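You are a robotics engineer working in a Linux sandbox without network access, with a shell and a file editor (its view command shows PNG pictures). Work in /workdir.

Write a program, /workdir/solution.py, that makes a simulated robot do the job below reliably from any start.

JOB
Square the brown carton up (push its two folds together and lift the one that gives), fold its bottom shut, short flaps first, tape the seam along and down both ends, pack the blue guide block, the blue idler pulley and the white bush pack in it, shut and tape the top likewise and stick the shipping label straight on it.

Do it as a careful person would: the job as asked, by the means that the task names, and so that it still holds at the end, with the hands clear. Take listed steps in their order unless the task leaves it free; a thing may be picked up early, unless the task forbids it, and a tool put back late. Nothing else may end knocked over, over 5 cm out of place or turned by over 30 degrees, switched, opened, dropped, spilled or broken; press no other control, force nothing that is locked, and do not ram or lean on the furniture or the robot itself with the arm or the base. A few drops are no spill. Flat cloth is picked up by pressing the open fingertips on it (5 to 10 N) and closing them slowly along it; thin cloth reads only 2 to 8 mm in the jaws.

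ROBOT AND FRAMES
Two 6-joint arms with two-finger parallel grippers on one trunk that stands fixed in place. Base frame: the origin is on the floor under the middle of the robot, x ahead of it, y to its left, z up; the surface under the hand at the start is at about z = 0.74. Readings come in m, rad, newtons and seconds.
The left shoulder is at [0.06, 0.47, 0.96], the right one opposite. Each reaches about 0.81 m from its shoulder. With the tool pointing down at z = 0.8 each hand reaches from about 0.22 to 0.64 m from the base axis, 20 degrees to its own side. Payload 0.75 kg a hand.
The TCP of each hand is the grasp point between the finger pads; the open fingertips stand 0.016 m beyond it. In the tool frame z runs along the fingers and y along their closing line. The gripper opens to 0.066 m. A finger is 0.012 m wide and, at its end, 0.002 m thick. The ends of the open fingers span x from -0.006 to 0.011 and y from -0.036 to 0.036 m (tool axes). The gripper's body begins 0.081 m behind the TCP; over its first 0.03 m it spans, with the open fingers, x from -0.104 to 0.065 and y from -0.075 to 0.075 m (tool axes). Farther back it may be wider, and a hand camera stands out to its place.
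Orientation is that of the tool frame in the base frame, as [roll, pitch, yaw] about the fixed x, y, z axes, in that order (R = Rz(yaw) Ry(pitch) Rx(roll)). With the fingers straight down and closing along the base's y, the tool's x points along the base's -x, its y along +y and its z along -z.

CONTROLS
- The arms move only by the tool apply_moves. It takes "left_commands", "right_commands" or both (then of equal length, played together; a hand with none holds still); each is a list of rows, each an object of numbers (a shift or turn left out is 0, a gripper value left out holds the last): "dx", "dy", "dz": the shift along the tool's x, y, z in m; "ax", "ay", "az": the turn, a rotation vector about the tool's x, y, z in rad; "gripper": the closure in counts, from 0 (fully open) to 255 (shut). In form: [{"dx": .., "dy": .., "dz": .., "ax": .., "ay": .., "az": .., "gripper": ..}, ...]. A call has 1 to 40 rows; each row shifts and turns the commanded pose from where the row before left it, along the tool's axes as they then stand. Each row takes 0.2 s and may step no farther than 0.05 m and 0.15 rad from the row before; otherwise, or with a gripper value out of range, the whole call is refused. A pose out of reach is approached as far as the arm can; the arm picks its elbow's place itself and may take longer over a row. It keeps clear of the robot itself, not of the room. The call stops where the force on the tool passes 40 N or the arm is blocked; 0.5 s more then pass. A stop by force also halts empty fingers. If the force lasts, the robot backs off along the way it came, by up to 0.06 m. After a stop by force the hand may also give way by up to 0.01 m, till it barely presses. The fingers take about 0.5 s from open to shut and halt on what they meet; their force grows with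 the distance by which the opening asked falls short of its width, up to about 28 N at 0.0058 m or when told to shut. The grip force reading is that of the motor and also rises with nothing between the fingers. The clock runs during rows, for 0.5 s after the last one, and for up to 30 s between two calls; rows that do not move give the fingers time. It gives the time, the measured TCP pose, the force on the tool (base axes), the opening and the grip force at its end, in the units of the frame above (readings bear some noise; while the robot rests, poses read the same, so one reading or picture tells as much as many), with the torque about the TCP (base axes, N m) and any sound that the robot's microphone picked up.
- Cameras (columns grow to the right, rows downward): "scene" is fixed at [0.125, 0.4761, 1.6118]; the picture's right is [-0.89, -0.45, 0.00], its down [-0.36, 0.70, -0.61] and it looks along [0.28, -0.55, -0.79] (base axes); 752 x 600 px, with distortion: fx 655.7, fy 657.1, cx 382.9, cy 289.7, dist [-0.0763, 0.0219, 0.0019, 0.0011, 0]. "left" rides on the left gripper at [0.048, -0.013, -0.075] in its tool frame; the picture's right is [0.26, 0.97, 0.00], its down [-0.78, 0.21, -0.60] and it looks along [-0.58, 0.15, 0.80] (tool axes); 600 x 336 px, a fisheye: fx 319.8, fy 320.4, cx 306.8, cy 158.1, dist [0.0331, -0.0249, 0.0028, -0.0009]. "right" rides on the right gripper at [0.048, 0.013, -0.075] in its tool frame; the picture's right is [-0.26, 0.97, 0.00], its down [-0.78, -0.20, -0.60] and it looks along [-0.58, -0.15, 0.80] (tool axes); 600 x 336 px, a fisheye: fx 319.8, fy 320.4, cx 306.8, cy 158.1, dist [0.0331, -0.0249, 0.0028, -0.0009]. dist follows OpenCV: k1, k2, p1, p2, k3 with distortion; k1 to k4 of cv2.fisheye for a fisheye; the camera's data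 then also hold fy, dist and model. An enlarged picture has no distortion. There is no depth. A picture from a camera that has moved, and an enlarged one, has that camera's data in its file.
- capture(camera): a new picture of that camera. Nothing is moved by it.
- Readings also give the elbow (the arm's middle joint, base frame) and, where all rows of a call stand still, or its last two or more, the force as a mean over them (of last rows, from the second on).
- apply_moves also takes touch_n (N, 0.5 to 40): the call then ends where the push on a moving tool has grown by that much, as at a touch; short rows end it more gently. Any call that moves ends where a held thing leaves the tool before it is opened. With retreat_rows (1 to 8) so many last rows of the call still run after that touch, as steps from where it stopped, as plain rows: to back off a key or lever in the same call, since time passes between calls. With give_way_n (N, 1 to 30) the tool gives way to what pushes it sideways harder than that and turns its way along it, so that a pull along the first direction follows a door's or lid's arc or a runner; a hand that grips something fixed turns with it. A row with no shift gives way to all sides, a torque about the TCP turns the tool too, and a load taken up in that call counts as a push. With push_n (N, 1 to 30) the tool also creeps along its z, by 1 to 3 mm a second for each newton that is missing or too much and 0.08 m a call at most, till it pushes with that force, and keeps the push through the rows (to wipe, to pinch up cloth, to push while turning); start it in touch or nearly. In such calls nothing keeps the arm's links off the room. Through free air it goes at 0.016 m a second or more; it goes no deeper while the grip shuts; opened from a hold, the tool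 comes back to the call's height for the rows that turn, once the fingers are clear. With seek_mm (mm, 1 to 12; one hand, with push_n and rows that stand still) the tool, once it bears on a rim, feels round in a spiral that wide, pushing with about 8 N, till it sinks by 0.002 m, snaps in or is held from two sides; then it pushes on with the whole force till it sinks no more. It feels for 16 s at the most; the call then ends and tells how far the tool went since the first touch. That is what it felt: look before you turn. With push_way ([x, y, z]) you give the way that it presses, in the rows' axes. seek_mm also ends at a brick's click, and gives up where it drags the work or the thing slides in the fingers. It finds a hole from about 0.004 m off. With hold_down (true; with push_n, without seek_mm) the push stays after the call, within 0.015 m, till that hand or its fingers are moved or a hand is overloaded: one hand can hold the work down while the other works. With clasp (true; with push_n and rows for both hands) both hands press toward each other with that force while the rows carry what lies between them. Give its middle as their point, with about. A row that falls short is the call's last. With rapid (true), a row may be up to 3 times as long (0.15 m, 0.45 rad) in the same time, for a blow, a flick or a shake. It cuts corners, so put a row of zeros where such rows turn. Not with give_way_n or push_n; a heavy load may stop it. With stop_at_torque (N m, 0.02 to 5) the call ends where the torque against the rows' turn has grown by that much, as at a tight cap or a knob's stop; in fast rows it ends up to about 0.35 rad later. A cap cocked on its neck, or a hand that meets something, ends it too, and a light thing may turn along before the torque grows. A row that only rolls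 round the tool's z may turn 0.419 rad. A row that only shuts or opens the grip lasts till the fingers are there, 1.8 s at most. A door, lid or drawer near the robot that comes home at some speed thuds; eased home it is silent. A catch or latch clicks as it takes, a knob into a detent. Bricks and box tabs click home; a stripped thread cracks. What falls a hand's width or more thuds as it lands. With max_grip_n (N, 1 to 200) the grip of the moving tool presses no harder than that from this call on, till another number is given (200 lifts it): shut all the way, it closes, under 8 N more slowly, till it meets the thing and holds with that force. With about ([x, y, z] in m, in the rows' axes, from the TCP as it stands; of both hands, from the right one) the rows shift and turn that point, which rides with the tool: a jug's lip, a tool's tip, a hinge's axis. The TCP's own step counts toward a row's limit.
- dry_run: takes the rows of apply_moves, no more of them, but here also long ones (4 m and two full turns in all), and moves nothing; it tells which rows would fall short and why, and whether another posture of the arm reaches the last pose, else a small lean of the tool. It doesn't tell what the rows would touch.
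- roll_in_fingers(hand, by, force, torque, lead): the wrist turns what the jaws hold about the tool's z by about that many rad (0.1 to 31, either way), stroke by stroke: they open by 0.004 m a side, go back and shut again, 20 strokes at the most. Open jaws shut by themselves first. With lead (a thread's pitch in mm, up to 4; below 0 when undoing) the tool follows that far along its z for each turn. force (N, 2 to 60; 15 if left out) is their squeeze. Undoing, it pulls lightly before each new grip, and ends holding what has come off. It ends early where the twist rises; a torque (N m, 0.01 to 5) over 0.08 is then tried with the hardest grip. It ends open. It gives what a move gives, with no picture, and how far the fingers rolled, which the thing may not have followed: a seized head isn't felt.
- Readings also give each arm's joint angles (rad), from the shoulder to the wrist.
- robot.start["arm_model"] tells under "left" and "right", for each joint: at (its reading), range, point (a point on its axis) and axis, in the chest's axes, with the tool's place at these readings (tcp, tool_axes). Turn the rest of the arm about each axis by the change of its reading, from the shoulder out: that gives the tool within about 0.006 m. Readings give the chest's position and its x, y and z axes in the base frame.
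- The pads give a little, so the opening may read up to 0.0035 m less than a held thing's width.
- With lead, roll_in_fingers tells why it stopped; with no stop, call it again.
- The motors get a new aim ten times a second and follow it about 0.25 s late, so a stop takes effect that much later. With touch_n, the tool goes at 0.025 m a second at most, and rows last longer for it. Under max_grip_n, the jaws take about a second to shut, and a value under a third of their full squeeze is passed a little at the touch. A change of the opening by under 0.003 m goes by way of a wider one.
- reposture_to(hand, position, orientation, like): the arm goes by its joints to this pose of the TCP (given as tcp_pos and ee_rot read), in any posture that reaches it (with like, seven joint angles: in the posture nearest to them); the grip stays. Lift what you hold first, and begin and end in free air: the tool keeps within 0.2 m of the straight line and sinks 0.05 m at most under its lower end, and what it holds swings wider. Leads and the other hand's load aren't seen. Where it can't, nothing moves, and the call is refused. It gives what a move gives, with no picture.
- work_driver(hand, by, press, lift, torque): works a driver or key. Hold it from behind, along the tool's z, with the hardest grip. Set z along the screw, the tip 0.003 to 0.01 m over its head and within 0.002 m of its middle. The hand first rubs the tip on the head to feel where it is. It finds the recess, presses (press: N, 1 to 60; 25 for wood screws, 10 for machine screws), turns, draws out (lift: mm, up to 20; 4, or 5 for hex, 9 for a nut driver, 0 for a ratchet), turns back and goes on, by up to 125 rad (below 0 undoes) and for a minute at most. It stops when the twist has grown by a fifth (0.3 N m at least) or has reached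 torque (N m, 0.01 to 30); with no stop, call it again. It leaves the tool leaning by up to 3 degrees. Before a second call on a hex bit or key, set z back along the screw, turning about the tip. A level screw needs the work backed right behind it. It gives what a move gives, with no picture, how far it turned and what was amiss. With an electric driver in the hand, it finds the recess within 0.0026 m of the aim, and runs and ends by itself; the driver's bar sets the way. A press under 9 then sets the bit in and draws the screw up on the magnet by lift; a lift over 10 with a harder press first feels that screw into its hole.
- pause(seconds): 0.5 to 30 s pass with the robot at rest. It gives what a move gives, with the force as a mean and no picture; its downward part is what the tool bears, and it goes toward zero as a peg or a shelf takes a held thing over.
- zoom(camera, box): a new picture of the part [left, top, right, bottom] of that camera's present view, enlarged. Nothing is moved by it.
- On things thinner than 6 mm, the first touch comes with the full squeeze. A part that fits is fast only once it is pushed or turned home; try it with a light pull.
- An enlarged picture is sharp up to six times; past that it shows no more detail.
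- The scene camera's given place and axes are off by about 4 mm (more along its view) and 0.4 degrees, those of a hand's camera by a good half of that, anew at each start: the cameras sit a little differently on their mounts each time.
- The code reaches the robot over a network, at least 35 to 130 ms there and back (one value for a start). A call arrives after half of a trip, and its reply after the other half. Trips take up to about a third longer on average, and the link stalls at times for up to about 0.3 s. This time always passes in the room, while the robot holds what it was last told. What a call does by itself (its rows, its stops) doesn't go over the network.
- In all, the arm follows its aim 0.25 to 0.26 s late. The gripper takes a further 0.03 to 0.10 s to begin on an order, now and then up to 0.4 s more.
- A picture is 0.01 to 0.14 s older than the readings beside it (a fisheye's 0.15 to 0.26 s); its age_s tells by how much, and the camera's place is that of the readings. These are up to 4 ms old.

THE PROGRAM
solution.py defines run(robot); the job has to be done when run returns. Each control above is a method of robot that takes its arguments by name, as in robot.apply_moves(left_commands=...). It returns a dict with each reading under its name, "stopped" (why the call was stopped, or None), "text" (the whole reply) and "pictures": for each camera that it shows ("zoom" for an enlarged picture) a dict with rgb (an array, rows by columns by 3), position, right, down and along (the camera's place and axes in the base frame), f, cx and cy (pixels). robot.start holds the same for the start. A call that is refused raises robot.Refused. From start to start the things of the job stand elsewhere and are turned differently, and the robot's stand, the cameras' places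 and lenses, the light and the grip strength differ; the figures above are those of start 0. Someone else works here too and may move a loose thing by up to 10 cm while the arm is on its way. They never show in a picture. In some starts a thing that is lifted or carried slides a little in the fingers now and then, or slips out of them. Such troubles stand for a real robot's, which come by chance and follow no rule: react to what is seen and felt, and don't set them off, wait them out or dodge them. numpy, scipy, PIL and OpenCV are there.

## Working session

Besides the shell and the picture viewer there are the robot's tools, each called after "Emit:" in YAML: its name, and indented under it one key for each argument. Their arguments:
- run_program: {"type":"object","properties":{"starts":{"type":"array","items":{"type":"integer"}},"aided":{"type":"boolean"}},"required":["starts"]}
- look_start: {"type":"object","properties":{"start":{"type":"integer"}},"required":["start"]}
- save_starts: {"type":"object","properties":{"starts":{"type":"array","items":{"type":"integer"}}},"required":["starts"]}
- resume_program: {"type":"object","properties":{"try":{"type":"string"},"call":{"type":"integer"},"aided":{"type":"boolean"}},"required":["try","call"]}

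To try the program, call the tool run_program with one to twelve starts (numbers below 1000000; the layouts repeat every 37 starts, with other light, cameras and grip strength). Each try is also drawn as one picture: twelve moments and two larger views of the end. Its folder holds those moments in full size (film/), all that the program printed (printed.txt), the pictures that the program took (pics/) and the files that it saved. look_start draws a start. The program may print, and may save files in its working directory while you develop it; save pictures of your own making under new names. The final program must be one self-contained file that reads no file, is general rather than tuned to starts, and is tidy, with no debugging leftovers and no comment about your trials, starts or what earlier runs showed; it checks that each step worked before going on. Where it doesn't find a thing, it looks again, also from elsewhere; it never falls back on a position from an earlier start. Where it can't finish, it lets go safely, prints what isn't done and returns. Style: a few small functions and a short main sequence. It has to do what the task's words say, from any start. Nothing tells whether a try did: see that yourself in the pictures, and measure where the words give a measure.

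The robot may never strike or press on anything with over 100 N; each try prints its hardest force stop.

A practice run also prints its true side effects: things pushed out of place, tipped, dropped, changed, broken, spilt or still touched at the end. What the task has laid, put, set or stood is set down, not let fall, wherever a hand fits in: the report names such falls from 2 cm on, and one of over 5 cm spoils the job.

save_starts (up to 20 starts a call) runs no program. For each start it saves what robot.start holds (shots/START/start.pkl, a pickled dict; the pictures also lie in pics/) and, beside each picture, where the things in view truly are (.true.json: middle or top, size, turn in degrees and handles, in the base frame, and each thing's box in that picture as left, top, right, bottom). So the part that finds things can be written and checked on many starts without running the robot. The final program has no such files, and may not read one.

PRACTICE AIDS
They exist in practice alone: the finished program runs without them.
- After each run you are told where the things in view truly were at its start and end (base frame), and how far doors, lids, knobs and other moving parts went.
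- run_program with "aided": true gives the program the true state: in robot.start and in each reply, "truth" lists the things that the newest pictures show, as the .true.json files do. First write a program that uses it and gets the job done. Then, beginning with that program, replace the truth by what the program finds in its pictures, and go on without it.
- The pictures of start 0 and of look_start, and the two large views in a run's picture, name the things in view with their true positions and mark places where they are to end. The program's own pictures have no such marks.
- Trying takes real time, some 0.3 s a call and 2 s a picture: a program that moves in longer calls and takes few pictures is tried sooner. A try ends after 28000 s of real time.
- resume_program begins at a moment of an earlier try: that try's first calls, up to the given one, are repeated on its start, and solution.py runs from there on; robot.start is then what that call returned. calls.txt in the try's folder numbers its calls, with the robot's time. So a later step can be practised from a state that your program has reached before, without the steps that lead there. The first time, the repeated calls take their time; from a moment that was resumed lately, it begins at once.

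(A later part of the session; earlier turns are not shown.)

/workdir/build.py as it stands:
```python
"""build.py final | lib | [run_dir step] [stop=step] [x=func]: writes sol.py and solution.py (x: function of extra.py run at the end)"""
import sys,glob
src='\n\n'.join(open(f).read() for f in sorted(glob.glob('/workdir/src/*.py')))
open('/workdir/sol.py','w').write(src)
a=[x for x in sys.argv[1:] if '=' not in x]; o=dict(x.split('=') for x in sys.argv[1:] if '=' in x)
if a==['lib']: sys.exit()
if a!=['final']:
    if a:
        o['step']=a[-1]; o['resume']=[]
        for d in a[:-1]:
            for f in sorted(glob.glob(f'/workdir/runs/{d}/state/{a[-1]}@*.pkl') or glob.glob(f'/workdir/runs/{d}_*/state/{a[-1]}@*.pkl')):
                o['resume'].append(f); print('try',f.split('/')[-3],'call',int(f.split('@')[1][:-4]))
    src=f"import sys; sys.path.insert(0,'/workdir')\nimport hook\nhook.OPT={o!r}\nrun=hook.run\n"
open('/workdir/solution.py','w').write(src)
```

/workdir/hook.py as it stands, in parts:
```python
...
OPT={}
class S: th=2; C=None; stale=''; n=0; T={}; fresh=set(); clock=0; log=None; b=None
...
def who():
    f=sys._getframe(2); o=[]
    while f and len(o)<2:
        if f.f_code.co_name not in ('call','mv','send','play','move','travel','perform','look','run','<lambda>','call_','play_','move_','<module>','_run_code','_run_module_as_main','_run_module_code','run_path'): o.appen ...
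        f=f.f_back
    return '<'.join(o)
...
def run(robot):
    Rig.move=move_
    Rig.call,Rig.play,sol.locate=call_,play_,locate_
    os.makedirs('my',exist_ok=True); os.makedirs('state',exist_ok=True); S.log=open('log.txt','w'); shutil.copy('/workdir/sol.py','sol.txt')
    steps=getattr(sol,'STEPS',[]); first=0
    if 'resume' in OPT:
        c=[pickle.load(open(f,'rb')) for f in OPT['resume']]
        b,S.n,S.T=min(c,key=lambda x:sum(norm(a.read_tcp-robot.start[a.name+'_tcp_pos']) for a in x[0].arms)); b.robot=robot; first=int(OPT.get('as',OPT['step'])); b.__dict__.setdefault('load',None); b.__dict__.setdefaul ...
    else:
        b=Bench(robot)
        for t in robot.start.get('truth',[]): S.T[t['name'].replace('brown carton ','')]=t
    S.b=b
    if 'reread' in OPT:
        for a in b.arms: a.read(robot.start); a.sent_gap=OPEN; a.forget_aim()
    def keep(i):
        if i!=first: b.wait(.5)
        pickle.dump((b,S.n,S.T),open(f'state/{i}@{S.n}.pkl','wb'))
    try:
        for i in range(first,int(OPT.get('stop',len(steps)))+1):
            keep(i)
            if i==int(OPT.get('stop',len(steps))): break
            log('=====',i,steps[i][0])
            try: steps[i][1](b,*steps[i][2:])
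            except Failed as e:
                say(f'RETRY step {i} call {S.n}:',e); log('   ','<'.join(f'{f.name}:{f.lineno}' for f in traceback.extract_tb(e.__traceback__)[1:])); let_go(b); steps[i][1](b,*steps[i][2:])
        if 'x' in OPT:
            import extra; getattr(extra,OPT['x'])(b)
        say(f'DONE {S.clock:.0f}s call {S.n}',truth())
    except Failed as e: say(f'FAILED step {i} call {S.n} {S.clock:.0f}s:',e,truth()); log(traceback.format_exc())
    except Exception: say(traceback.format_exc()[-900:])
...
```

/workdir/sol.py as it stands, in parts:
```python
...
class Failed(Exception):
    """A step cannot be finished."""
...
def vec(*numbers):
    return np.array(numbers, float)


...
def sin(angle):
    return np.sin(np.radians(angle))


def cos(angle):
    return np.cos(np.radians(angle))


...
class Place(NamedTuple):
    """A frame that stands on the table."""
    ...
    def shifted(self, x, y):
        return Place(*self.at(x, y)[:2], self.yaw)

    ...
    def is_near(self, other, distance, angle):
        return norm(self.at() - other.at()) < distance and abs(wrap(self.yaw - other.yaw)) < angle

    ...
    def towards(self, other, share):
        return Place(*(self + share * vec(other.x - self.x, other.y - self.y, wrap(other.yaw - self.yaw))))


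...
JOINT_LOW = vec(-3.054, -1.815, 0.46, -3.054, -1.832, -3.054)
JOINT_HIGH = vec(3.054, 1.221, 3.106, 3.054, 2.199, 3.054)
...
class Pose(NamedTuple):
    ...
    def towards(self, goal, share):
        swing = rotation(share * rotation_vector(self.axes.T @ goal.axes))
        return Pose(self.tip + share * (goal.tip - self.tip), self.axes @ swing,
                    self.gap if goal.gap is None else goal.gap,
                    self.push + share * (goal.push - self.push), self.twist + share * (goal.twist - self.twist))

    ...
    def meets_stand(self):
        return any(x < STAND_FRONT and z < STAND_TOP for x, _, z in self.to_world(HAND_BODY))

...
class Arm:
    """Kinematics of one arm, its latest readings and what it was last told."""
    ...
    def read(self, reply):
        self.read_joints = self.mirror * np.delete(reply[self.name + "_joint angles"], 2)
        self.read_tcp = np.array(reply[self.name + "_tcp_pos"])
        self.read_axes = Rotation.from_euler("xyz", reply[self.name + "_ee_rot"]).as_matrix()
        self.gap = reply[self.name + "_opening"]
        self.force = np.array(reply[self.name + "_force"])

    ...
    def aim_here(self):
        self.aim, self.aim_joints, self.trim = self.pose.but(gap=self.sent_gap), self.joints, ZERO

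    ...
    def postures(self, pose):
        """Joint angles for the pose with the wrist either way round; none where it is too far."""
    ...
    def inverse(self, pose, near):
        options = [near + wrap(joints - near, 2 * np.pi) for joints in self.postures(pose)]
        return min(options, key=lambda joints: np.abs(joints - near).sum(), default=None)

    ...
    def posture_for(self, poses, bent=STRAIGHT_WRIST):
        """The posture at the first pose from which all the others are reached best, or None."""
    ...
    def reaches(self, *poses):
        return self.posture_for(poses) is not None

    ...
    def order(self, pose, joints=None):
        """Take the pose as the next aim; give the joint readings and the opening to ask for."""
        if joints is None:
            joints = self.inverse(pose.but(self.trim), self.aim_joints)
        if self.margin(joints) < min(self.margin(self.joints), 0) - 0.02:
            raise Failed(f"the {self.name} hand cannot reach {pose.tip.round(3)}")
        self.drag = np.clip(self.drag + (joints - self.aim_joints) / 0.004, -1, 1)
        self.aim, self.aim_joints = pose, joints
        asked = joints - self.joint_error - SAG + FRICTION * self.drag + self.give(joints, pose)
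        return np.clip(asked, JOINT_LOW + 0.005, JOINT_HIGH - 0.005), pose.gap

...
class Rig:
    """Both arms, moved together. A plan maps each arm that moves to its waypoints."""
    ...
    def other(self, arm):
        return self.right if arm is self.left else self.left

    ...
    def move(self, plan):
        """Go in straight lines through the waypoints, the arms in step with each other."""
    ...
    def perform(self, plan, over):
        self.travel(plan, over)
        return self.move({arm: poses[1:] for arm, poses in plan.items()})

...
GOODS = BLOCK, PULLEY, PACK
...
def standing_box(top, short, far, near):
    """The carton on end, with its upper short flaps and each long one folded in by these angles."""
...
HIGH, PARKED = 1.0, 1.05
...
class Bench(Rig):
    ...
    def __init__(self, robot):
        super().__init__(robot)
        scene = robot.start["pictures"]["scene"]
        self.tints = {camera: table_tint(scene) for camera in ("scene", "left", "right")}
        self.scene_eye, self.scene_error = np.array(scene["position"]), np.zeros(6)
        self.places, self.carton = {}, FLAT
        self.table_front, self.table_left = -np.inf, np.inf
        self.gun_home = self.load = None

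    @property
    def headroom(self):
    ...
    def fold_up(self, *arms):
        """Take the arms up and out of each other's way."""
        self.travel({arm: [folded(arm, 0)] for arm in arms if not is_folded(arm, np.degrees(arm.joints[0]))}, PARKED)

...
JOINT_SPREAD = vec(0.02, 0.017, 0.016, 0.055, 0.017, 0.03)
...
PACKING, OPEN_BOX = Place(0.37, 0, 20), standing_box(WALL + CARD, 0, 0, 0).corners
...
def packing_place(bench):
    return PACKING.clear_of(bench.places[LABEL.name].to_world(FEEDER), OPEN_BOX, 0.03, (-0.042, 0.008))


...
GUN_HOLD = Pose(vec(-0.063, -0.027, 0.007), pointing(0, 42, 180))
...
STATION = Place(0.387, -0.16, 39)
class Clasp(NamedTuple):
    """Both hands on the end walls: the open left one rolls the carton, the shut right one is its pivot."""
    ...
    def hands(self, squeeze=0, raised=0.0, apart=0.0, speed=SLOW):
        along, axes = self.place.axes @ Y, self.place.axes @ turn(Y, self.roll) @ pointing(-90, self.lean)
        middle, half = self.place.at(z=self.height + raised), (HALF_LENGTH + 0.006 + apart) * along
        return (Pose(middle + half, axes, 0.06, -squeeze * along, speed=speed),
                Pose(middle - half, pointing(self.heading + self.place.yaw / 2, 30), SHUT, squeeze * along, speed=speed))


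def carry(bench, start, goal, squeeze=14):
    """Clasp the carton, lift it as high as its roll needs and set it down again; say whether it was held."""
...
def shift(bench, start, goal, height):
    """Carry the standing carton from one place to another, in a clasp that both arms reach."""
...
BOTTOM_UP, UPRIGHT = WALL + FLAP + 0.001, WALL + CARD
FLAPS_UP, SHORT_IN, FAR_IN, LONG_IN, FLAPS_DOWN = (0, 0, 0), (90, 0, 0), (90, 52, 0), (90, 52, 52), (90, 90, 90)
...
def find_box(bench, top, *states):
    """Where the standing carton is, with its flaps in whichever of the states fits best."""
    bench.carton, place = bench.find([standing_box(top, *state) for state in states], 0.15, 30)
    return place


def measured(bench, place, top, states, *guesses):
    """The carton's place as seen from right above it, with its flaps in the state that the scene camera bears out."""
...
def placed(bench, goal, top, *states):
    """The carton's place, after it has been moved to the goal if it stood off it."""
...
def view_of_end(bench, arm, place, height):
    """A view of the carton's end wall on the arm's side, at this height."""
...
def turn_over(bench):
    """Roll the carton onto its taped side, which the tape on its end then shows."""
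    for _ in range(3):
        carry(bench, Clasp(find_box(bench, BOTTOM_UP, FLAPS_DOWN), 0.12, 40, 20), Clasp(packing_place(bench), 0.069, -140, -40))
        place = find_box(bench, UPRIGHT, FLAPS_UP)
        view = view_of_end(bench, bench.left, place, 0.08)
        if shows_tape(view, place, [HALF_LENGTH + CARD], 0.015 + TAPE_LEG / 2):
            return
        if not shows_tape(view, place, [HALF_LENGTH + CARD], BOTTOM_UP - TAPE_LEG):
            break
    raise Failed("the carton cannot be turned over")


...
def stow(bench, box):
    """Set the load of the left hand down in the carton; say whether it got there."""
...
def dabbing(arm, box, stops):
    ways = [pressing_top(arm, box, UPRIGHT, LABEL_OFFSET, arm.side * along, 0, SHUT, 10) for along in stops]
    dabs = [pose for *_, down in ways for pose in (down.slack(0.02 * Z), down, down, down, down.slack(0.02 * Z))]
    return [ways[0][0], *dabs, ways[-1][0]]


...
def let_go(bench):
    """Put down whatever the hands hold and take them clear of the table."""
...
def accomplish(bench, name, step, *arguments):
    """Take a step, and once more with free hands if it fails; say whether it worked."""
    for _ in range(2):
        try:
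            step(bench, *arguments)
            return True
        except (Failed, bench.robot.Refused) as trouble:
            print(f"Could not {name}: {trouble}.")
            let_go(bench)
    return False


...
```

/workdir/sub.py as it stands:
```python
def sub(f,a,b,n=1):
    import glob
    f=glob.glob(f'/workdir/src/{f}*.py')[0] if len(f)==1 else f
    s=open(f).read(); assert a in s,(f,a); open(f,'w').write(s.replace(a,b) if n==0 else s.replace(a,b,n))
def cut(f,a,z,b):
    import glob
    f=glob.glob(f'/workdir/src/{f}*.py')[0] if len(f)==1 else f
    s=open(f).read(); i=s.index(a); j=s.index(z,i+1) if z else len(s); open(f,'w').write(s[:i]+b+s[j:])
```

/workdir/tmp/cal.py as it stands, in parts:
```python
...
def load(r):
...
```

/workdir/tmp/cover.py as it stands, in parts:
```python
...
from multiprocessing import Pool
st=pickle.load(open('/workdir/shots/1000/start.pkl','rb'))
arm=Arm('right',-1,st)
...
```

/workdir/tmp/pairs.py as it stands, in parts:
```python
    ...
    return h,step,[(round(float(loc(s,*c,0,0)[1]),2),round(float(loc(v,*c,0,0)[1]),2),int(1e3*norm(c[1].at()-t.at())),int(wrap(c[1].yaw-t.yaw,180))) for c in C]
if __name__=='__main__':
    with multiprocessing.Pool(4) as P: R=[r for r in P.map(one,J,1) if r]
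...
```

```bash
cd /workdir && sed -n '/^class Clasp/,$p' src/f_erect.py; grep -n "STATION" src/*.py | head -5; grep -n "def packing_place" -A6 src/*.py; ls runs/142_start204/pics | grep png | tail -12 | tr '\n' ' '
```

```text
class Clasp(NamedTuple):
    """Both hands on the end walls: the open left one rolls the carton, the shut right one is its pivot."""
    place: Place
    height: float
    roll: float = 60
    lean: float = 40
    heading: float = 80

    def towards(self, goal, share):
        return Clasp(self.place.towards(goal.place, share), *((1 - share) * vec(*self[1:]) + share * vec(*goal[1:])))

    def hands(self, squeeze=0, raised=0.0, apart=0.0, speed=SLOW):
        along, axes = self.place.axes @ Y, self.place.axes @ turn(Y, self.roll) @ pointing(-90, self.lean)
        middle, half = self.place.at(z=self.height + raised), (HALF_LENGTH + 0.006 + apart) * along
        return (Pose(middle + half, axes, 0.06, -squeeze * along, speed=speed),
                Pose(middle - half, pointing(self.heading + self.place.yaw / 2, 30), SHUT, squeeze * along, speed=speed))


def carry(bench, start, goal, squeeze=14):
    """Clasp the carton, lift it as high as its roll needs and set it down again; say whether it was held."""
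    def plan(*stages):
        return dict(zip(bench.arms, zip(*stages)))

    def held(*stages):
        bench.move(plan(*stages))
        return norm(bench.left.pose.tip - bench.right.pose.tip) > 2 * HALF_LENGTH

    level = 0.19 if start.roll != goal.roll else start.height + 0.012
    way = [start.towards(goal, share)._replace(height=level).hands(squeeze, speed=0.1) for share in np.linspace(0, 1, 9)]
    there = [start.hands(0, 0.13, 0.05), start.hands(0, 0.015, 0.025, FAST), start.hands(), start.hands(squeeze)]
    bench.travel(plan(*there, *way, goal.hands()), max(HIGH, bench.headroom))
    end = goal if held(*there) else start
    carried = end is goal and held(*way) and held(goal.hands(squeeze, -0.005))
    bench.move(plan(end.hands(), end.hands(), end.hands(0, 0.015, 0.025), end.hands(0, 0.15, 0.05, FAST)))
    bench.places[FLAT.name] = end.place
    return carried


def shift(bench, start, goal, height):
    """Carry the standing carton from one place to another, in a clasp that both arms reach."""
    def reached(first, last):
        stages = first.hands(0, 0.15, 0.05), first.hands(0, 0.015, 0.025), first.hands(), last.hands(), last.hands(0, 0.15, 0.05)
        return all(arm.reaches(*way) for arm, way in zip(bench.arms, zip(*stages)))

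    options = [(Clasp(start, height, *left, heading), Clasp(goal, height, *left, heading))
               for left in ((60, 40), (70, 50), (60, 60), (0, 60)) for heading in (80, 60)]
    carry(bench, *next((option for option in options if reached(*option)), options[0]))


def stand_on_end(bench):
    tube = bench.places[FLAT.name]
    for _ in range(3):
        if carry(bench, Clasp(tube.shifted(0, HALF_WIDTH), HALF_WIDTH, -90, 2 - tube.yaw), Clasp(STATION, FLAT_SIDE, 0, 35), 9):
            return
        tube, _ = find_tube(bench)
    raise Failed("the carton cannot be stood on end")
src/f_erect.py:118:STATION = Place(0.387, -0.16, 39)
src/f_erect.py:173:        if carry(bench, Clasp(tube.shifted(0, HALF_WIDTH), HALF_WIDTH, -90, 2 - tube.yaw), Clasp(STATION, FLAT_SIDE, 0, 35), 9):
src/g_flaps.py:88:    view = bench.glance(bench.left if place.y > STATION.y / 2 else bench.right, place.at(z=bench.carton.size[2]), 0.24)
src/g_flaps.py:111:        place = placed(bench, STATION, top, *states)
src/h_tape.py:125:    place = placed(bench, STATION, top, LONG_IN)
src/d_goods.py:86:def packing_place(bench):
src/d_goods.py-87-    return PACKING.clear_of(bench.places[LABEL.name].to_world(FEEDER), OPEN_BOX, 0.03, (-0.042, 0.008))
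src/d_goods.py-88-
src/d_goods.py-89-
src/d_goods.py-90-def is_hemmed_in(bench, thing, place):
src/d_goods.py-91-    """Whether the label's feeder and the carton, where that is packed, leave the hand no room at the thing."""
src/d_goods.py-92-    solids = bench.places[LABEL.name].to_world(FEEDER), packing_place(bench).to_world(OPEN_BOX)
299_right.png 302_scene.png 305_right.png 314_right.png 323_right.png 326_scene.png 328_scene.png 331_right.png 335_left.png 339_right.png 342_scene.png 344_scene.png 
```

```bash
cd /workdir && sed -n '55,125p' src/g_flaps.py; cat > tmp/to.py <<'E'
import sys,pickle; sys.path.insert(0,'/workdir')
from sol import *
np.set_printoptions(precision=2,suppress=True)
st=pickle.load(open('/workdir/shots/1000/start.pkl','rb'))
arms=Arm('left',1,st),Arm('right',-1,st)
def stages(start,goal):
    way=[start.towards(goal,s)._replace(height=.19).hands() for s in np.linspace(0,1,9)]
    return [start.hands(0,.13,.05),start.hands(0,.015,.025),start.hands(),*way,goal.hands()]
def why(p,g,**k):
    o=''
    for a,w in zip(arms,zip(*stages(Clasp(p,.12,40,20,**k),Clasp(g,.069,-140,-40,**k)))):
        if any(x.meets_stand() for x in w): o+='S%d'%[x.meets_stand() for x in w].index(True)
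        elif a.posture_for(w,0) is None: o+='J '
        elif not a.reaches(*w): o+='w '
        else: o+='. '
    return o
if __name__=='__main__':
  for g in PACKING,PACKING.shifted(-.042,.008):
    for dyaw in (-6,0,3,6):
        print(dyaw,[[why(Place(STATION.x+dx,STATION.y+dy,STATION.yaw+dyaw),g) for dy in (-.02,0,.02)] for dx in (-.03,-.02,-.01,0,.02)])
  print(why(Place(.359,-.147,43),PACKING))
  for i,s in enumerate(stages(Clasp(Place(.359,-.147,43),.12,40,20),Clasp(PACKING,.069,-140,-40))): print(i,s[0].tip,s[0].meets_stand(),*arms[0].postures(s[0]))
E
python3 tmp/to.py
```

```text
    backing = [*beside, *((0, inwards, 0, -0.008) for _, inwards, _ in LONG_ARC[1:]), *beside[::-1]]
    return fold_pair(bench, {hand: [on_long_flap(hand, place, top, *stage) for stage in stages]
                             for hand, stages in ((arm, LONG_FOLD), (bench.other(arm), backing))}, top, 4)


def fold_far(bench, place, top):
    return fold_long(bench, bench.left, place, top)


def fold_near(bench, place, top):
    return fold_long(bench, bench.right, place, top)


def fold_far_wedged(bench, place, top):
    """The right hand keeps proud short flaps out of the far flap's way, and holds the carton by resting on the near flap."""
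    left, right = bench.arms
    keeping = [[-0.06], [-0.02], *((0.022, inwards / 2, 7) for _, inwards, _ in LONG_ARC[:-2]), [-0.02], *[[-0.06]] * 4]
    return fold_pair(bench, {left: [on_long_flap(left, place.shifted(0, 0.035), top, *stage) for stage in LONG_FOLD],
                             right: [between_short_flaps(right, place, top, *stage) for stage in keeping]}, top, 4)


def find_box(bench, top, *states):
    """Where the standing carton is, with its flaps in whichever of the states fits best."""
    bench.carton, place = bench.find([standing_box(top, *state) for state in states], 0.15, 30)
    return place


def measured(bench, place, top, states, *guesses):
    """The carton's place as seen from right above it, with its flaps in the state that the scene camera bears out."""
    def agreement(fit):
        return locate(scene, *fit, 0, 0)[1] + locate(view, *fit, 0, 0)[1] - 0.1 * (fit[1] is place)

    scene = bench.look()
    view = bench.glance(bench.left if place.y > STATION.y / 2 else bench.right, place.at(z=bench.carton.size[2]), 0.24)
    if view:
        shapes = [standing_box(top, *state) for state in states]
        fits = [(shape, locate(view, shape, guess, 0.03, 12)[0]) for shape in shapes for guess in (place, *guesses)]
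        bench.carton, bench.places[FLAT.name] = max((bench.carton, place), *fits, key=agreement)
    return bench.places[FLAT.name]


def placed(bench, goal, top, *states):
    """The carton's place, after it has been moved to the goal if it stood off it."""
    for _ in range(4):
        place = find_box(bench, top, *states)
        if not place.is_near(goal, 0.018, 4):
            place = measured(bench, place, top, states, goal)
        if place.is_near(goal, 0.022, 4.7):
            return place
        shift(bench, place, goal, top - 0.03)
    raise Failed("the carton does not stay within reach")


def fold_flaps(bench, top, states, attempts):
    """Try the folds in turn till the flaps give, and not the whole carton."""
    for fold in attempts:
        place = placed(bench, STATION, top, *states)
        if fold(bench, place, top) and find_box(bench, top, *states).is_near(place, 0.025, 15):
            return
    raise Failed("the flaps jam")


def close_short(bench, top):
    fold_flaps(bench, top, (FLAPS_UP, SHORT_IN), [fold_short] * 3)


def close_long(bench, top):
    fold_flaps(bench, top, (SHORT_IN, FAR_IN), [fold_far, fold_far_wedged] * 2)
    fold_flaps(bench, top, (FAR_IN, LONG_IN), [fold_near] * 3)
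-6 [['. . ', '. . ', '. . '], ['. . ', '. . ', '. . '], ['. . ', '. . ', '. . '], ['. . ', '. . ', '. . '], ['. . ', '. . ', '. . ']]
0 [['S2. ', 'S2. ', 'S2. '], ['S2. ', 'S2. ', 'S2. '], ['. . ', '. . ', '. . '], ['. . ', '. . ', '. . '], ['. . ', '. . ', '. . ']]
3 [['S1. ', 'S1. ', 'S1. '], ['S2. ', 'S2. ', 'S2. '], ['. . ', '. . ', '. . '], ['. . ', '. . ', '. . '], ['. . ', '. . ', '. . ']]
6 [['S1. ', 'S1. ', 'S1. '], ['S1. ', 'S1. ', 'S1. '], ['S2. ', 'S2. ', 'S2. '], ['. . ', '. . ', '. . '], ['. . ', '. . ', '. . ']]
-6 [['. . ', '. . ', '. . '], ['. . ', '. . ', '. . '], ['. . ', '. . ', '. . '], ['. . ', '. . ', '. . '], ['. . ', '. . ', '. . ']]
0 [['S2. ', 'S2. ', 'S2. '], ['S2. ', 'S2. ', 'S2. '], ['. . ', '. . ', '. . '], ['. . ', '. . ', '. . '], ['. . ', '. . ', '. . ']]
3 [['S1. ', 'S1. ', 'S1. '], ['S2. ', 'S2. ', 'S2. '], ['. . ', '. . ', '. . '], ['. . ', '. . ', '. . '], ['. . ', '. . ', '. . ']]
6 [['S1. ', 'S1. ', 'S1. '], ['S1. ', 'S1. ', 'S1. '], ['S2. ', 'S2. ', 'S2. '], ['. . ', '. . ', '. . '], ['. . ', '. . ', '. . ']]
S1. 
0 [ 0.24 -0.02  0.99] False [-1.33  0.12  2.19  2.59  0.54  2.82] [-1.33  0.12  2.19 -0.55 -0.54 -0.32]
1 [ 0.26 -0.04  0.88] True [-1.29  0.5   2.15  2.82  0.83  2.57] [-1.29  0.5   2.15 -0.32 -0.83 -0.57]
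2 [ 0.27 -0.05  0.86] True [-1.26  0.58  2.05  2.86  0.81  2.56] [-1.26  0.58  2.05 -0.29 -0.81 -0.59]
3 [ 0.27 -0.05  0.93] False [-1.26  0.38  2.06  2.79  0.63  2.65] [-1.26  0.38  2.06 -0.35 -0.63 -0.5 ]
4 [ 0.28 -0.03  0.93] False [-1.29  0.38  2.13  2.63  0.78  3.13] [-1.29  0.38  2.13 -0.51 -0.78 -0.01]
5 [ 0.29 -0.01  0.93] False [-1.28  0.42  2.21  2.71  1.01 -2.85] [-1.28  0.42  2.21 -0.43 -1.01  0.3 ]
6 [0.29 0.01 0.93] False [-1.18  0.47  2.29  2.94  1.24 -2.59] [-1.18  0.47  2.29 -0.2  -1.24  0.55]
7 [0.3  0.03 0.93] False [-1.01  0.51  2.34 -2.99  1.39 -2.3 ] [-1.01  0.51  2.34  0.15 -1.39  0.84]
8 [0.31 0.06 0.93] False [-0.79  0.49  2.34 -2.56  1.4  -2.03] [-0.79  0.49  2.34  0.58 -1.4   1.11]
9 [0.31 0.08 0.93] False [-0.62  0.42  2.28 -2.14  1.28 -1.86] [-0.62  0.42  2.28  1.   -1.28  1.28]
10 [0.32 0.1  0.93] False [-0.53  0.32  2.19 -1.76  1.13 -1.8 ] [-0.53  0.32  2.19  1.39 -1.13  1.34]
11 [0.33 0.12 0.93] False [-0.51  0.2   2.12 -1.39  0.97 -1.8 ] [-0.51  0.2   2.12  1.75 -0.97  1.34]
12 [0.33 0.12 0.81] False [-0.51  0.55  2.15 -1.65  0.95 -1.35] [-0.51  0.55  2.15  1.49 -0.95  1.79]
```

```bash
cd /workdir && sed -n '1,54p' src/g_flaps.py | grep -n "^def fold_pair" -A22; sed -n '1,118p' src/f_erect.py | grep -v '^$' | sed -n '30,100p'; cat > tmp/audit.py <<'E'
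import sys,pickle,collections; sys.path.insert(0,'/workdir')
import sol
from sol import *
from multiprocessing import Pool
st=pickle.load(open('/workdir/shots/1000/start.pkl','rb'))
class R: start=st; Refused=KeyError
class B(Bench):
    def play(s,orders):
        for a in orders: a.read_joints=a.aim_joints-a.joint_error; a.sent_gap=a.aim.gap; a.gap=.02
        return True
    def reposture(s,*a): return True
    def look(s,arm=None): return None
    def wait(s,t): pass
sol.take_gun=lambda b:None
sol.seen_hold=lambda *a:GUN_HOLD
sol.holds=lambda b:True
def near(r,g,d=.022,a=4.7):
    t=r.uniform(0,360); return Place(g.x+d*cos(t),g.y+d*sin(t),g.yaw+r.choice([-a,0,a]))
def stw(t):
    def f(b,p,r): b.load=(t,None); stow(b,near(r,PACKING.shifted(*(r.choice([0,1])*vec(-.042,.008)))))
    return f
def lab(b,p,r):
    for arm in b.arms:
        o=b.other(arm); first=dabbing(o,p,(.044,.022,.003)); b.perform({o:first[:-2]},HIGH); b.move({o:first[-2:]+dabbing(o,p,(-.012,-.028,-.046))})
T={}
for top,n in (BOTTOM_UP,'B'),(UPRIGHT,'T'):
    for f in fold_short,fold_far,fold_far_wedged,fold_near,run_tape: T[f.__name__+n]=lambda b,p,r,f=f,top=top:f(b,p,top)
    T['ends'+n]=lambda b,p,r,top=top:[view_of_end(b,a,p,top-.03) for a in b.arms]
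    T['shift'+n]=lambda b,p,r,top=top:shift(b,near(r,STATION,.05,12),STATION,top-.03)
T['turnB']=lambda b,p,r:carry(b,Clasp(p,.12,40,20),Clasp(PACKING.shifted(*(r.choice([0,1])*vec(-.042,.008))),.069,-140,-40))
T['endviewP']=lambda b,p,r:view_of_end(b,b.left,near(r,PACKING.shifted(*(r.choice([0,1])*vec(-.042,.008))),.03,7),.08)
T['backP']=lambda b,p,r:shift(b,near(r,PACKING.shifted(*(r.choice([0,1])*vec(-.042,.008))),.03,7),STATION,UPRIGHT-.03)
for t in GOODS: T['stow'+t.name+'P']=stw(t)
T['labT']=lab
def test(n):
    r=np.random.default_rng(1); bad=[]
    for i in range(40):
        b=B(R); b.carton=standing_box(BOTTOM_UP if n[-1]=='B' else UPRIGHT,*(FLAPS_UP if n[-1]=='P' else FLAPS_DOWN))
        for a in b.arms: a.joint_error=r.normal(0,JOINT_SPREAD); a.aim_here()
        b.fold_up(*b.arms); p=near(r,STATION)
        try: T[n](b,p,r)
        except Failed as e: bad.append('%.0f,%.0f,%.0f:%s'%(1000*(p.x-STATION.x),1000*(p.y-STATION.y),p.yaw-STATION.yaw,str(e)[4:].replace(' hand cannot','')))
    return n,len(bad),bad[:3]
with Pool(2) as P:
    for o in P.imap(test,[n for n in T if len(sys.argv)<2 or any(w in n for w in sys.argv[1:])]): print(*o)
E
time python3 tmp/audit.py
```

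```text
33:def fold_pair(bench, ways, top, seconds):
34-    """Fold flaps in, hold them while the creases set and let them rise in three last stages; say whether they gave."""
35-    ways = {arm: within_reach(arm, way) for arm, way in ways.items()}
36-    bench.perform({arm: [overhead(arm, way[0], 0.06), *way[:-5]] for arm, way in ways.items()}, TABLE + top + 0.11)
37-    gave = all(norm(arm.pose.tip - way[-6].tip) < 0.024 for arm, way in ways.items())
38-    if gave:
39-        bench.move({arm: way[-5:-3] for arm, way in ways.items()})
40-        bench.wait(seconds)
41-    ways = {arm: way[-3:] if gave else way[-6::-1] for arm, way in ways.items()}
42-    bench.move({arm: [*way, overhead(arm, way[-1], 0.08)] for arm, way in ways.items()})
43-    return gave
44-
45-
46-def fold_short(bench, place, top):
47-    place = measured(bench, place, top, (FLAPS_UP, SHORT_IN))
48-    stages = [-20], [0], *([angle, 5] for angle in range(13, 144, 13)), [115], [90], [70]
49-    return fold_pair(bench, {arm: [on_short_flap(arm, place, top, *stage) for stage in stages] for arm in bench.arms}, top, 25)
50-
51-
52-def fold_long(bench, arm, place, top):
53-    """The arm folds its long flap while the other one backs the opposite wall up."""
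54-    beside = [[-20], (-70, 0, 0, 0.02), (0, 0, 0, -0.008)]
    for _ in range(7):
        place = find_flat(bench, 0.25)
        if place.is_near(LINED_UP, 0.018, 6):
            return place
        slide_flat(bench, place, LINED_UP)
        bench.places[FLAT.name] = LINED_UP
    raise Failed("the flat carton cannot be lined up")
def on_fold(place, angle, ahead=0, down=0, speed=SLOW):
    """The right hand with its upper fingertip in the fold, when the carton is opened by this angle."""
    axes = place.axes @ turn(X, np.interp(angle, (60, 135), (40, -5))) @ pointing(0, 90)
    fold = place.at(0, -SLOT - 2 * HALF_WIDTH * cos(angle), CARD + 2 * HALF_WIDTH * sin(angle))
    return Pose(fold - 0.0075 * axes[:, 1], axes, 0.011, place.axes @ (0, ahead, -down), speed=speed)
def at_fold(place, ahead=0, speed=SLOW):
    """The left hand with its fingertips on the table against the left fold."""
    axes = place.axes @ turn(X, -41) @ pointing(180, 90)
    return Pose(place.at(0, FOLD + 0.002, 0.001), axes, SHUT, place.axes @ (0, -ahead, -2), speed=speed)
def raise_fold(bench, place, ease):
    """Push the folds together, the right hand eased off the table, and lift its fold till the walls stand; say whether it gave."""
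    left, right = bench.arms
    ends = {left: at_fold(place, 15, CREEP), right: on_fold(place, 2, 15, 2, CREEP).but(ease * Z)}
    ways = {}
    for arm, end in ends.items():
        beside = end.but(place.axes @ (0, min(0, 0.022 * arm.side), 0), push=-2 * Z)
        ways[arm] = [overhead(arm, beside, 0.1), beside.slack(0.02 * Z, speed=FAST), beside, end.but(push=-2 * Z), end]
    bench.travel({left: ways[left], right: [*ways[right], on_fold(place, 90), on_fold(place, 136)]}, TABLE + 0.15)
    gave = bench.move(ways) and abs(norm(left.pose.tip - right.pose.tip) - 2 * FOLD - 0.005) < 0.013
    for stages in ((14, 13, 1), (25, 8, 2), (37, 6, 2), (50, 5, 2)), ((63, 5, 3), (76, 4, 5), (90, 3, 8)):
        plan = {left: [at_fold(place, ahead) for _, ahead, _ in stages], right: [on_fold(place, *stage) for stage in stages]}
        gave = gave and bench.move(plan) and norm(left.pose.tip - right.pose.tip) < 2 * FOLD - 0.01
    if not gave:
        bench.move({arm: way[1::-1] for arm, way in ways.items()})
    return gave
def bend_beyond_square(bench, place):
    """Slide the carton clear of the label and fold it over so far that it springs back square."""
    left, right, eased, place = *bench.arms, on_fold(place, 90, 3, 4), place.shifted(0, -0.05)
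    bench.move({left: [left.aim.slack(0.02 * Z), at_fold(place, 4).but(0.02 * Z)],
                right: [eased, on_fold(place, 90, 2, 4), on_fold(place, 92, 3, 14)]})
    bench.bear(right, -Z)
    bench.move({left: [left.aim.slack(place.axes @ away, speed=FAST) for away in ((0, 0.05, 0.03), (0, 0.2, 0.15))]})
    bench.move({right: [on_fold(place, *stage) for stage in ((102, 1, 11), (114, 0, 8), (126, 0, 6), (134, 0, 5))]})
    bench.wait(5)
    bench.move({right: [*(on_fold(place, angle) for angle in (124, 112, 100)), on_fold(place, 90).but(0.06 * Z)]})
    bench.places[FLAT.name] = place
def find_tube(bench):
    """Where the lying carton is, and by what angle it is open."""
    def sighting(angle):
        seen, merit = locate(scene, lying_tube(angle), place, 0.15, 20)
        return merit + sum(locate(view, lying_tube(angle), seen, 0, 0)[1] for view in closer if view), seen, angle
    place = bench.places[FLAT.name]
    bench.stand_clear(place.to_world(lying_tube(90).corners))
    scene, closer = bench.look(), [bench.look_closely(bench.left, place.at(0, HALF_WIDTH, HALF_WIDTH), 0.22, back=0.33)]
    _, bench.places[FLAT.name], angle = max(map(sighting, (2, 20, 40, 60, 75, 83, 90, 97, 105)))
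    return bench.places[FLAT.name], angle
def square_up(bench):
    for ease in 0, 0.0015, 0.003, -0.0015:
        place = line_up(bench).shifted(0, 0.01)
        if raise_fold(bench, place, ease):
            bend_beyond_square(bench, place)
        place, angle = find_tube(bench)
        if angle > 70:
            return
        if angle > 10:
            slide_flat(bench, place, LINED_UP)
    raise Failed("the carton does not open")
# ------------------------------------------------------------------ carrying the carton
STATION = Place(0.387, -0.16, 39)multiprocessing.pool.RemoteTraceback: 
"""
Traceback (most recent call last):
  File "/workdir/tmp/audit.py", line 41, in test
    try: T[n](b,p,r)
         ~~~~^^^^^^^
  File "/workdir/tmp/audit.py", line 27, in <lambda>
    for f in fold_short,fold_far,fold_far_wedged,fold_near,run_tape: T[f.__name__+n]=lambda b,p,r,f=f,top=top:f(b,p,top)
                                                                                                              ~^^^^^^^^^
  File "/workdir/sol.py", line 1511, in fold_short
    place = measured(bench, place, top, (FLAPS_UP, SHORT_IN))
  File "/workdir/sol.py", line 1557, in measured
    return bench.places[FLAT.name]
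           ~~~~~~~~~~~~^^^^^^^^^^^
KeyError: 'carton'
"""

The above exception was the direct cause of the following exception:

Traceback (most recent call last):
  File "/workdir/tmp/audit.py", line 45, in <module>
    for o in P.imap(test,[n for n in T if len(sys.argv)<2 or any(w in n for w in sys.argv[1:])]): print(*o)
             ~~~~~~^^^^^^^^^^^^^^^^^^^^^^^^^^^^^^^^^^^^^^^^^^^^^^^^^^^^^^^^^^^^^^^^^^^^^^^^^^^^^
KeyError: 'carton'

real	0m0.597s
user	0m0.767s
sys	0m0.120s
```

```bash
cd /workdir && sed -i 's/^sol.holds=.*/sol.holds=lambda b:True\nsol.measured=lambda b,p,*a:p/' tmp/audit.py && time python3 tmp/audit.py 2>&1 | cut -c1-200
```

```text
fold_shortB 0 []
fold_farB 0 []
fold_far_wedgedB 0 []
fold_nearB 0 []
run_tapeB 9 ['12,-19,5:right work at [0.254 0.005 1.103]', '-19,11,-5:right work at [0.255 0.056 1.103]', '20,9,5:right work at [0.262 0.033 1.103]']
endsB 0 []
shiftB 0 []
fold_shortT 0 []
fold_farT 1 ['-20,-9,0:right work at [ 0.297 -0.226  0.836]']
fold_far_wedgedT 0 []
fold_nearT 0 []
run_tapeT 2 ['-7,21,-5:right work at [0.267 0.066 1.021]', '4,22,-5:right work at [0.278 0.067 1.021]']
endsT 0 []
shiftT 7 ['14,-17,5:left work at [ 0.308 -0.062  0.814]', '-5,21,0:left work at [ 0.308 -0.062  0.814]', '20,10,5:left work at [ 0.308 -0.062  0.814]']
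turnB 9 ['-21,-6,5:left work at [0.327 0.118 0.809]', '-15,-16,5:left work at [0.327 0.118 0.809]', '-22,-0,0:left work at [0.327 0.118 0.809]']
endviewP 0 []
backP 0 []
stowguide blockP 0 []
stowidler pulleyP 0 []
stowbush packP 1 ['-14,-17,0:left work at [ 0.345 -0.012  0.764]']
labT 0 []
real	1m40.167s
user	2m53.545s
sys	0m9.178s
```

```bash
cd /workdir && python3 - <<'E'
s=open('tmp/audit.py').read()
s=s.replace("def test(n):","""_l=Arm.legs_to
def l_(a,poses,over):
    try: return _l(a,poses,over)
    except Failed:
        s=[i for i,p in enumerate(poses) if p.meets_stand()]
        if s: raise Failed(f'    {a.name} STAND{s}/{len(poses)}')
        best=[]
        for j in a.postures(poses[0]):
            w=(9,)
            for i,(p,q) in enumerate(zip(poses,poses[1:])):
                for sh in (0,.25,.5,.75,1):
                    k=a.inverse(p.towards(q,sh),j)
                    if k is None: w=min(w,(-1,i+sh,'far')); continue
                    j=k; m=np.minimum(j-a.joint_error-JOINT_LOW,JOINT_HIGH-j+a.joint_error); n=int(m.argmin()); w=min(w,(round(float(m.min()),3),i+sh,f'j{n}={j[n]:.2f} e{a.joint_error[n]:.3f}'))
            best.append(w)
        raise Failed(f'    {a.name} {max(best,default=0)}/{len(poses)}')
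Arm.legs_to=l_
def test(n):""").replace("return n,len(bad),bad[:3]","return n,len(bad),''.join('\\n   '+x for x in bad)")
open('tmp/audit.py','w').write(s)
E
python3 tmp/audit.py run_tape shiftT fold_farT stowbush; grep -h "FIT" runs/13[07]_start*/log.txt | sed "s/.*\['\([-0-9,]*\)', '\([-0-9,]*\)'\] \[.*/\1\n\2/" | python3 -c "
import sys,numpy as np
a=np.array([[int(x) for x in l.split(',')] for l in sys.stdin]); print(len(a),a.std(0).round(),abs(a).max(0))"
```

```text
run_tapeB 9 
   12,-19,5:right (-0.057, 2, 'j2=0.39 e-0.011')/18
   -19,11,-5:right (-0.093, 15, 'j2=0.37 e-0.001')/18
   20,9,5:right (-1, 2, 'far')/18
   -20,8,-5:right (-0.012, 15, 'j2=0.46 e0.009')/18
   -7,21,-5:right (-1, 12, 'far')/18
   15,-16,5:right (-1, 2, 'far')/18
   4,22,-5:right (-1, 12, 'far')/18
   18,-12,5:right (-1, 2, 'far')/18
   -14,17,-5:right (-1, 14.75, 'far')/18
fold_farT 1 
   -20,-9,0:right (0.329, 3, 'j5=2.72 e-0.004')/9
run_tapeT 2 
   -7,21,-5:right (-0.034, 15, 'j2=0.42 e-0.003')/18
   4,22,-5:right (-0.036, 15, 'j2=0.41 e-0.018')/18
shiftT 7 
   14,-17,5:left STAND[1, 2, 3, 4, 5, 6, 7]/14
   -5,21,0:left STAND[1, 2, 3, 4, 5, 6, 7]/14
   20,10,5:left STAND[1, 2, 3, 4, 5, 6, 7]/14
   -16,15,5:left STAND[1, 2, 3, 4, 5, 6, 7]/14
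   -9,20,5:left STAND[1, 2, 3, 4, 5, 6, 7]/14
   -10,-20,5:left STAND[1, 2, 3, 4, 5, 6, 7]/14
   -3,22,0:left STAND[1, 2, 3, 4, 5, 6, 7]/14
stowbush packP 1 
   -14,-17,0:left (0.022, 9, 'j1=1.19 e-0.012')/10
46 [16.  6.  8. 47. 22. 35.] [ 37  19  20 114  63  98]
```

```bash
cd /workdir && python3 - <<'E'
from sub import *
sub('g','''    """The carton's place, after it has been moved to the goal if it stood off it."""
    for _ in range(4):
        place = find_box(bench, top, *states)
        if not place.is_near(goal, 0.018, 4):
            place = measured(bench, place, top, states, goal)
        if place.is_near(goal, 0.022, 4.7):''','''    """The carton's place, after it has been moved to the goal if it stood off it; after trouble, even if only a little."""
    for _ in range(4):
        place, leeway = find_box(bench, top, *states), 0.35 if bench.troubled else 1
        bench.troubled = False
        if not place.is_near(goal, 0.018 * leeway, 4 * leeway):
            place = measured(bench, place, top, states, goal)
        if place.is_near(goal, 0.022 * leeway, 4.7 * leeway):''')
sub('c','''        self.gun_home = self.load = None
''','''        self.gun_home = self.load = None
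        self.troubled = False
''')
sub('z','''            print(f"Could not {name}: {trouble}.")
''','''            print(f"Could not {name}: {trouble}.")
            bench.troubled = True
''')
sub('z','''    """Take a step, and once more with free hands if it fails; say whether it worked."""
    for _ in range(2):''','''    """Take a step, and anew with free hands if it fails; say whether it worked."""
    for _ in range(3):''')
sub('i','''        carry(bench, Clasp(find_box(bench, BOTTOM_UP, FLAPS_DOWN), 0.12, 40, 20), Clasp(packing_place(bench), 0.069, -140, -40))
''','''        place = placed(bench, STATION, BOTTOM_UP, FLAPS_DOWN)
        carry(bench, Clasp(place, 0.12, 40, 20), Clasp(packing_place(bench), 0.069, -140, -40))
''')
s=open('hook.py').read()
s=s.replace("let_go(b); steps[i][1]","b.troubled=True; let_go(b); steps[i][1]")
s=s.replace("    S.b=b\n","""    S.b=b; b.__dict__.setdefault('troubled',False)
    if 'inject' in OPT:
        seen=set(); _t=Rig.travel
        def t_(s,plan,over):
            w=who(); k=(w,i)
            if k not in seen and (w.startswith('run_tape') and s.right in plan or w=='carry<turn_over' or w.startswith('stow') and i==11):
                seen.add(k); raise Failed('injected')
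            return _t(s,plan,over)
        Rig.travel=t_
""",1).replace("'call_',","'call_','t_',")
open('hook.py','w').write(s)
E
python3 build.py inject=1
```

```text
(no output)
```

Emit:
run_program:
  starts: [204,200]
  aided: true

```text
start 204: the program ran to its end; ended at 1357 s after 583 calls; force stops 0; side effects: none; picture: runs/143_start204/film.png
truly, at the start (base frame, m): brown carton middle [0.449, -0.067, 0.742], turned -87.0 degrees; blue guide block middle [0.45, 0.16, 0.754], turned -152.0 degrees; brown carton inside top [0.404, -0.07, 0.828], turned -87.0 degrees; blue idler pulley middle [0.389, 0.301, 0.753], turned 26.0 degrees; white bush pack middle [0.511, 0.335, 0.755], turned -12.0 degrees; shipping label middle [0.591, 0.191, 0.815], turned -96.0 degrees; brown carton left bottom flap middle [0.357, -0.037, 0.749], turned to 0.0 degrees (shut 90.0, open 0.0); brown carton front bottom flap middle [0.355, -0.072, 0.742], turned to 0.0 degrees (shut 90.0, open 0.0); brown carton left wall middle [0.447, -0.032, 0.749], turned to 2.0 degrees (shut 90.0, open 0.0); brown carton back bottom flap middle [0.364, -0.242, 0.752], turned to 0.0 degrees (shut 90.0, open 0.0); brown carton back wall middle [0.457, -0.237, 0.752], turned to 178.0 degrees (shut 90.0, open 0.0); brown carton left top flap middle [0.537, -0.028, 0.749], turned to 0.0 degrees (shut 90.0, open 0.0); brown carton front top flap middle [0.543, -0.063, 0.742], turned to 0.0 degrees (shut 90.0, open 0.0); label feeder middle [0.617, 0.188, 0.777], turned -96.0 degrees; brown carton back top flap middle [0.551, -0.232, 0.752], turned to 0.0 degrees (shut 90.0, open 0.0)
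truly, at the end (base frame, m): brown carton middle [0.451, -0.109, 0.792], turned -53.0 degrees; shipping label middle [0.418, -0.145, 0.845], turned -144.0 degrees; red tape gun middle [0.503, -0.491, 0.769], turned 7.0 degrees; brown carton right top flap middle [0.431, -0.228, 0.836], turned to 94.6 degrees (shut 90.0, open 0.0); brown carton right wall middle [0.458, -0.261, 0.792], turned to 87.7 degrees (shut 90.0, open 0.0); brown carton back top flap middle [0.351, -0.193, 0.843], turned to 90.1 degrees (shut 90.0, open 0.0); brown carton back wall middle [0.317, -0.22, 0.792], turned to 92.3 degrees (shut 90.0, open 0.0); brown carton front top flap middle [0.417, -0.135, 0.843], turned to 90.3 degrees (shut 90.0, open 0.0); brown carton left top flap middle [0.338, -0.101, 0.838], turned to 91.2 degrees (shut 90.0, open 0.0); brown carton front bottom flap middle [0.417, -0.135, 0.742], turned to 90.0 degrees (shut 90.0, open 0.0)
truly, parts that move: brown carton left bottom flap turns from 90 (shut) to 0 (open) degrees: 0 at the start, 0 to 150.2 on the way, 89.7 at the end; brown carton front bottom flap turns from 90 (shut) to 0 (open) degrees: 0 at the start, 0 to 90.3 on the way, 90 at the end; brown carton left wall turns from 90 (shut) to 0 (open) degrees: 2 at the start, 2 to 135 on the way, 87.7 at the end; brown carton back bottom flap turns from 90 (shut) to 0 (open) degrees: 0 at the start, 0 to 90.5 on the way, 90 at the end; brown carton back wall turns from 90 (shut) to 0 (open) degrees: 178 at the start, 45 to 178 on the way, 92.3 at the end; brown carton left top flap turns from 90 (shut) to 0 (open) degrees: 0 at the start, 0 to 149.5 on the way, 91.2 at the end; brown carton front top flap turns from 90 (shut) to 0 (open) degrees: 0 at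 the start, -0.3 to 90.3 on the way, 90.3 at the end; brown carton back top flap turns from 90 (shut) to 0 (open) degrees: 0 at the start, -2.7 to 90.4 on the way, 90.1 at the end
RETRY step 7 call 200: injected
RETRY step 8 call 271: injected
RETRY step 11 call 364: injected
RETRY step 14 call 470: injected
DONE 1357s call 583 C 384,-164,792 y37 up90 p0 w88 bt90 fb90 ft90 lt91 rt94

start 200: the program ran to its end; ended at 1601 s after 656 calls; force stops 0; side effects: none; picture: runs/143_start200/film.png
truly, at the start (base frame, m): blue guide block middle [0.478, 0.048, 0.754], turned -79.0 degrees; brown carton inside top [0.43, -0.144, 0.828], turned -84.0 degrees; blue idler pulley middle [0.378, 0.195, 0.753], turned 120.0 degrees; white bush pack middle [0.456, 0.157, 0.755], turned -85.0 degrees; shipping label middle [0.614, 0.207, 0.815], turned -119.0 degrees; brown carton left bottom flap middle [0.381, -0.113, 0.749], turned to 0.0 degrees (shut 90.0, open 0.0); brown carton front bottom flap middle [0.381, -0.148, 0.742], turned to 0.0 degrees (shut 90.0, open 0.0); brown carton left wall middle [0.471, -0.104, 0.749], turned to 2.0 degrees (shut 90.0, open 0.0); brown carton back bottom flap middle [0.398, -0.318, 0.752], turned to 0.0 degrees (shut 90.0, open 0.0); brown carton left top flap middle [0.56, -0.095, 0.749], turned to 0.0 degrees (shut 90.0, open 0.0); brown carton back wall middle [0.491, -0.308, 0.752], turned to 178.0 degrees (shut 90.0, open 0.0); brown carton front top flap middle [0.568, -0.13, 0.742], turned to 0.0 degrees (shut 90.0, open 0.0); brown carton right bottom flap middle [0.405, -0.352, 0.745], turned to -0.0 degrees (shut 90.0, open 0.0); brown carton right wall middle [0.494, -0.343, 0.745], turned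 to 2.0 degrees (shut 90.0, open 0.0); brown carton back top flap middle [0.584, -0.299, 0.752], turned to 0.0 degrees (shut 90.0, open 0.0)
truly, at the end (base frame, m): brown carton middle [0.452, -0.113, 0.792], turned -53.0 degrees; shipping label middle [0.418, -0.142, 0.846], turned -143.0 degrees; red tape gun middle [0.586, -0.496, 0.769], turned 28.0 degrees; brown carton right wall middle [0.457, -0.264, 0.792], turned to 88.8 degrees (shut 90.0, open 0.0); brown carton right top flap middle [0.431, -0.23, 0.839], turned to 90.0 degrees (shut 90.0, open 0.0); brown carton back top flap middle [0.35, -0.195, 0.843], turned to 90.0 degrees (shut 90.0, open 0.0); brown carton front top flap middle [0.418, -0.139, 0.843], turned to 90.3 degrees (shut 90.0, open 0.0); brown carton back wall middle [0.316, -0.221, 0.792], turned to 91.2 degrees (shut 90.0, open 0.0); brown carton front bottom flap middle [0.418, -0.139, 0.742], turned to 90.0 degrees (shut 90.0, open 0.0); brown carton left top flap middle [0.337, -0.104, 0.838], turned to 91.1 degrees (shut 90.0, open 0.0)
truly, parts that move: brown carton left bottom flap turns from 90 (shut) to 0 (open) degrees: 0 at the start, 0 to 150.7 on the way, 89.8 at the end; brown carton front bottom flap turns from 90 (shut) to 0 (open) degrees: 0 at the start, 0 to 90.4 on the way, 90 at the end; brown carton left wall turns from 90 (shut) to 0 (open) degrees: 2 at the start, 2 to 134.4 on the way, 88.8 at the end; brown carton back bottom flap turns from 90 (shut) to 0 (open) degrees: 0 at the start, 0 to 90.6 on the way, 90 at the end; brown carton left top flap turns from 90 (shut) to 0 (open) degrees: 0 at the start, 0 to 149.4 on the way, 91.1 at the end; brown carton back wall turns from 90 (shut) to 0 (open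) degrees: 178 at the start, 45.6 to 178 on the way, 91.2 at the end; brown carton front top flap turns from 90 (shut) to 0 (open) degrees: 0 at the start, 0 to 90.3 on the way, 90.3 at the end; brown carton right bottom flap turns from 90 (shut) to 0 (open) degrees: -0 at the start, -0 to 155.9 on the way, 89.8 at the end
RETRY step 7 call 256: injected
RETRY step 8 call 314: injected
RETRY step 11 call 435: injected
RETRY step 14 call 545: injected
DONE 1601s call 656 C 384,-167,792 y37 up90 p0 w89 bt90 fb90 ft90 lt91 rt90
```

```bash
cd /workdir && grep -h "RETRY\|carry<shift" runs/143_start204/log.txt | sed 's/|.*||/||/' | cut -c1-80 | awk '/RETRY/{if(l)print l; print; f=1; l=""; next} f{print; f=0} {l=$0} END{print l}'; python3 build.py final; cp solution.py tmp/final_144.py; rm -rf tmp/src_144; cp -r src tmp/src_144; python3 -c "import ast;ast.parse(open('solution.py').read())"
```

```text
RETRY step 7 call 200: injected
[214] 468s carry<shift || C 381,-170,876 y39 up-90 p0 w88 bb53 fb53 lb91 rb95
[218] 476s carry<shift || C 380,-162,876 y39 up-90 p-0 w88 bb53 bt1 fb53 lb91 rb
RETRY step 8 call 271: injected
RETRY step 11 call 364: injected
[409] 896s carry<shift || C 372,-5,792 y17 up90 p-0 w88 fb90 ft1 lb89 rb89
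[413] 906s carry<shift || C 385,-162,792 y38 up90 p-0 w88 bb90 fb90 ft1 lb89 rb8
RETRY step 14 call 470: injected
[484] 1098s carry<shift || C 386,-166,792 y38 up90 p-0 w88 bb90 bt53 fb90 ft53 l
[488] 1107s carry<shift || C 384,-163,792 y37 up90 p0 w88 bb90 bt53 fb90 ft53 lb
```

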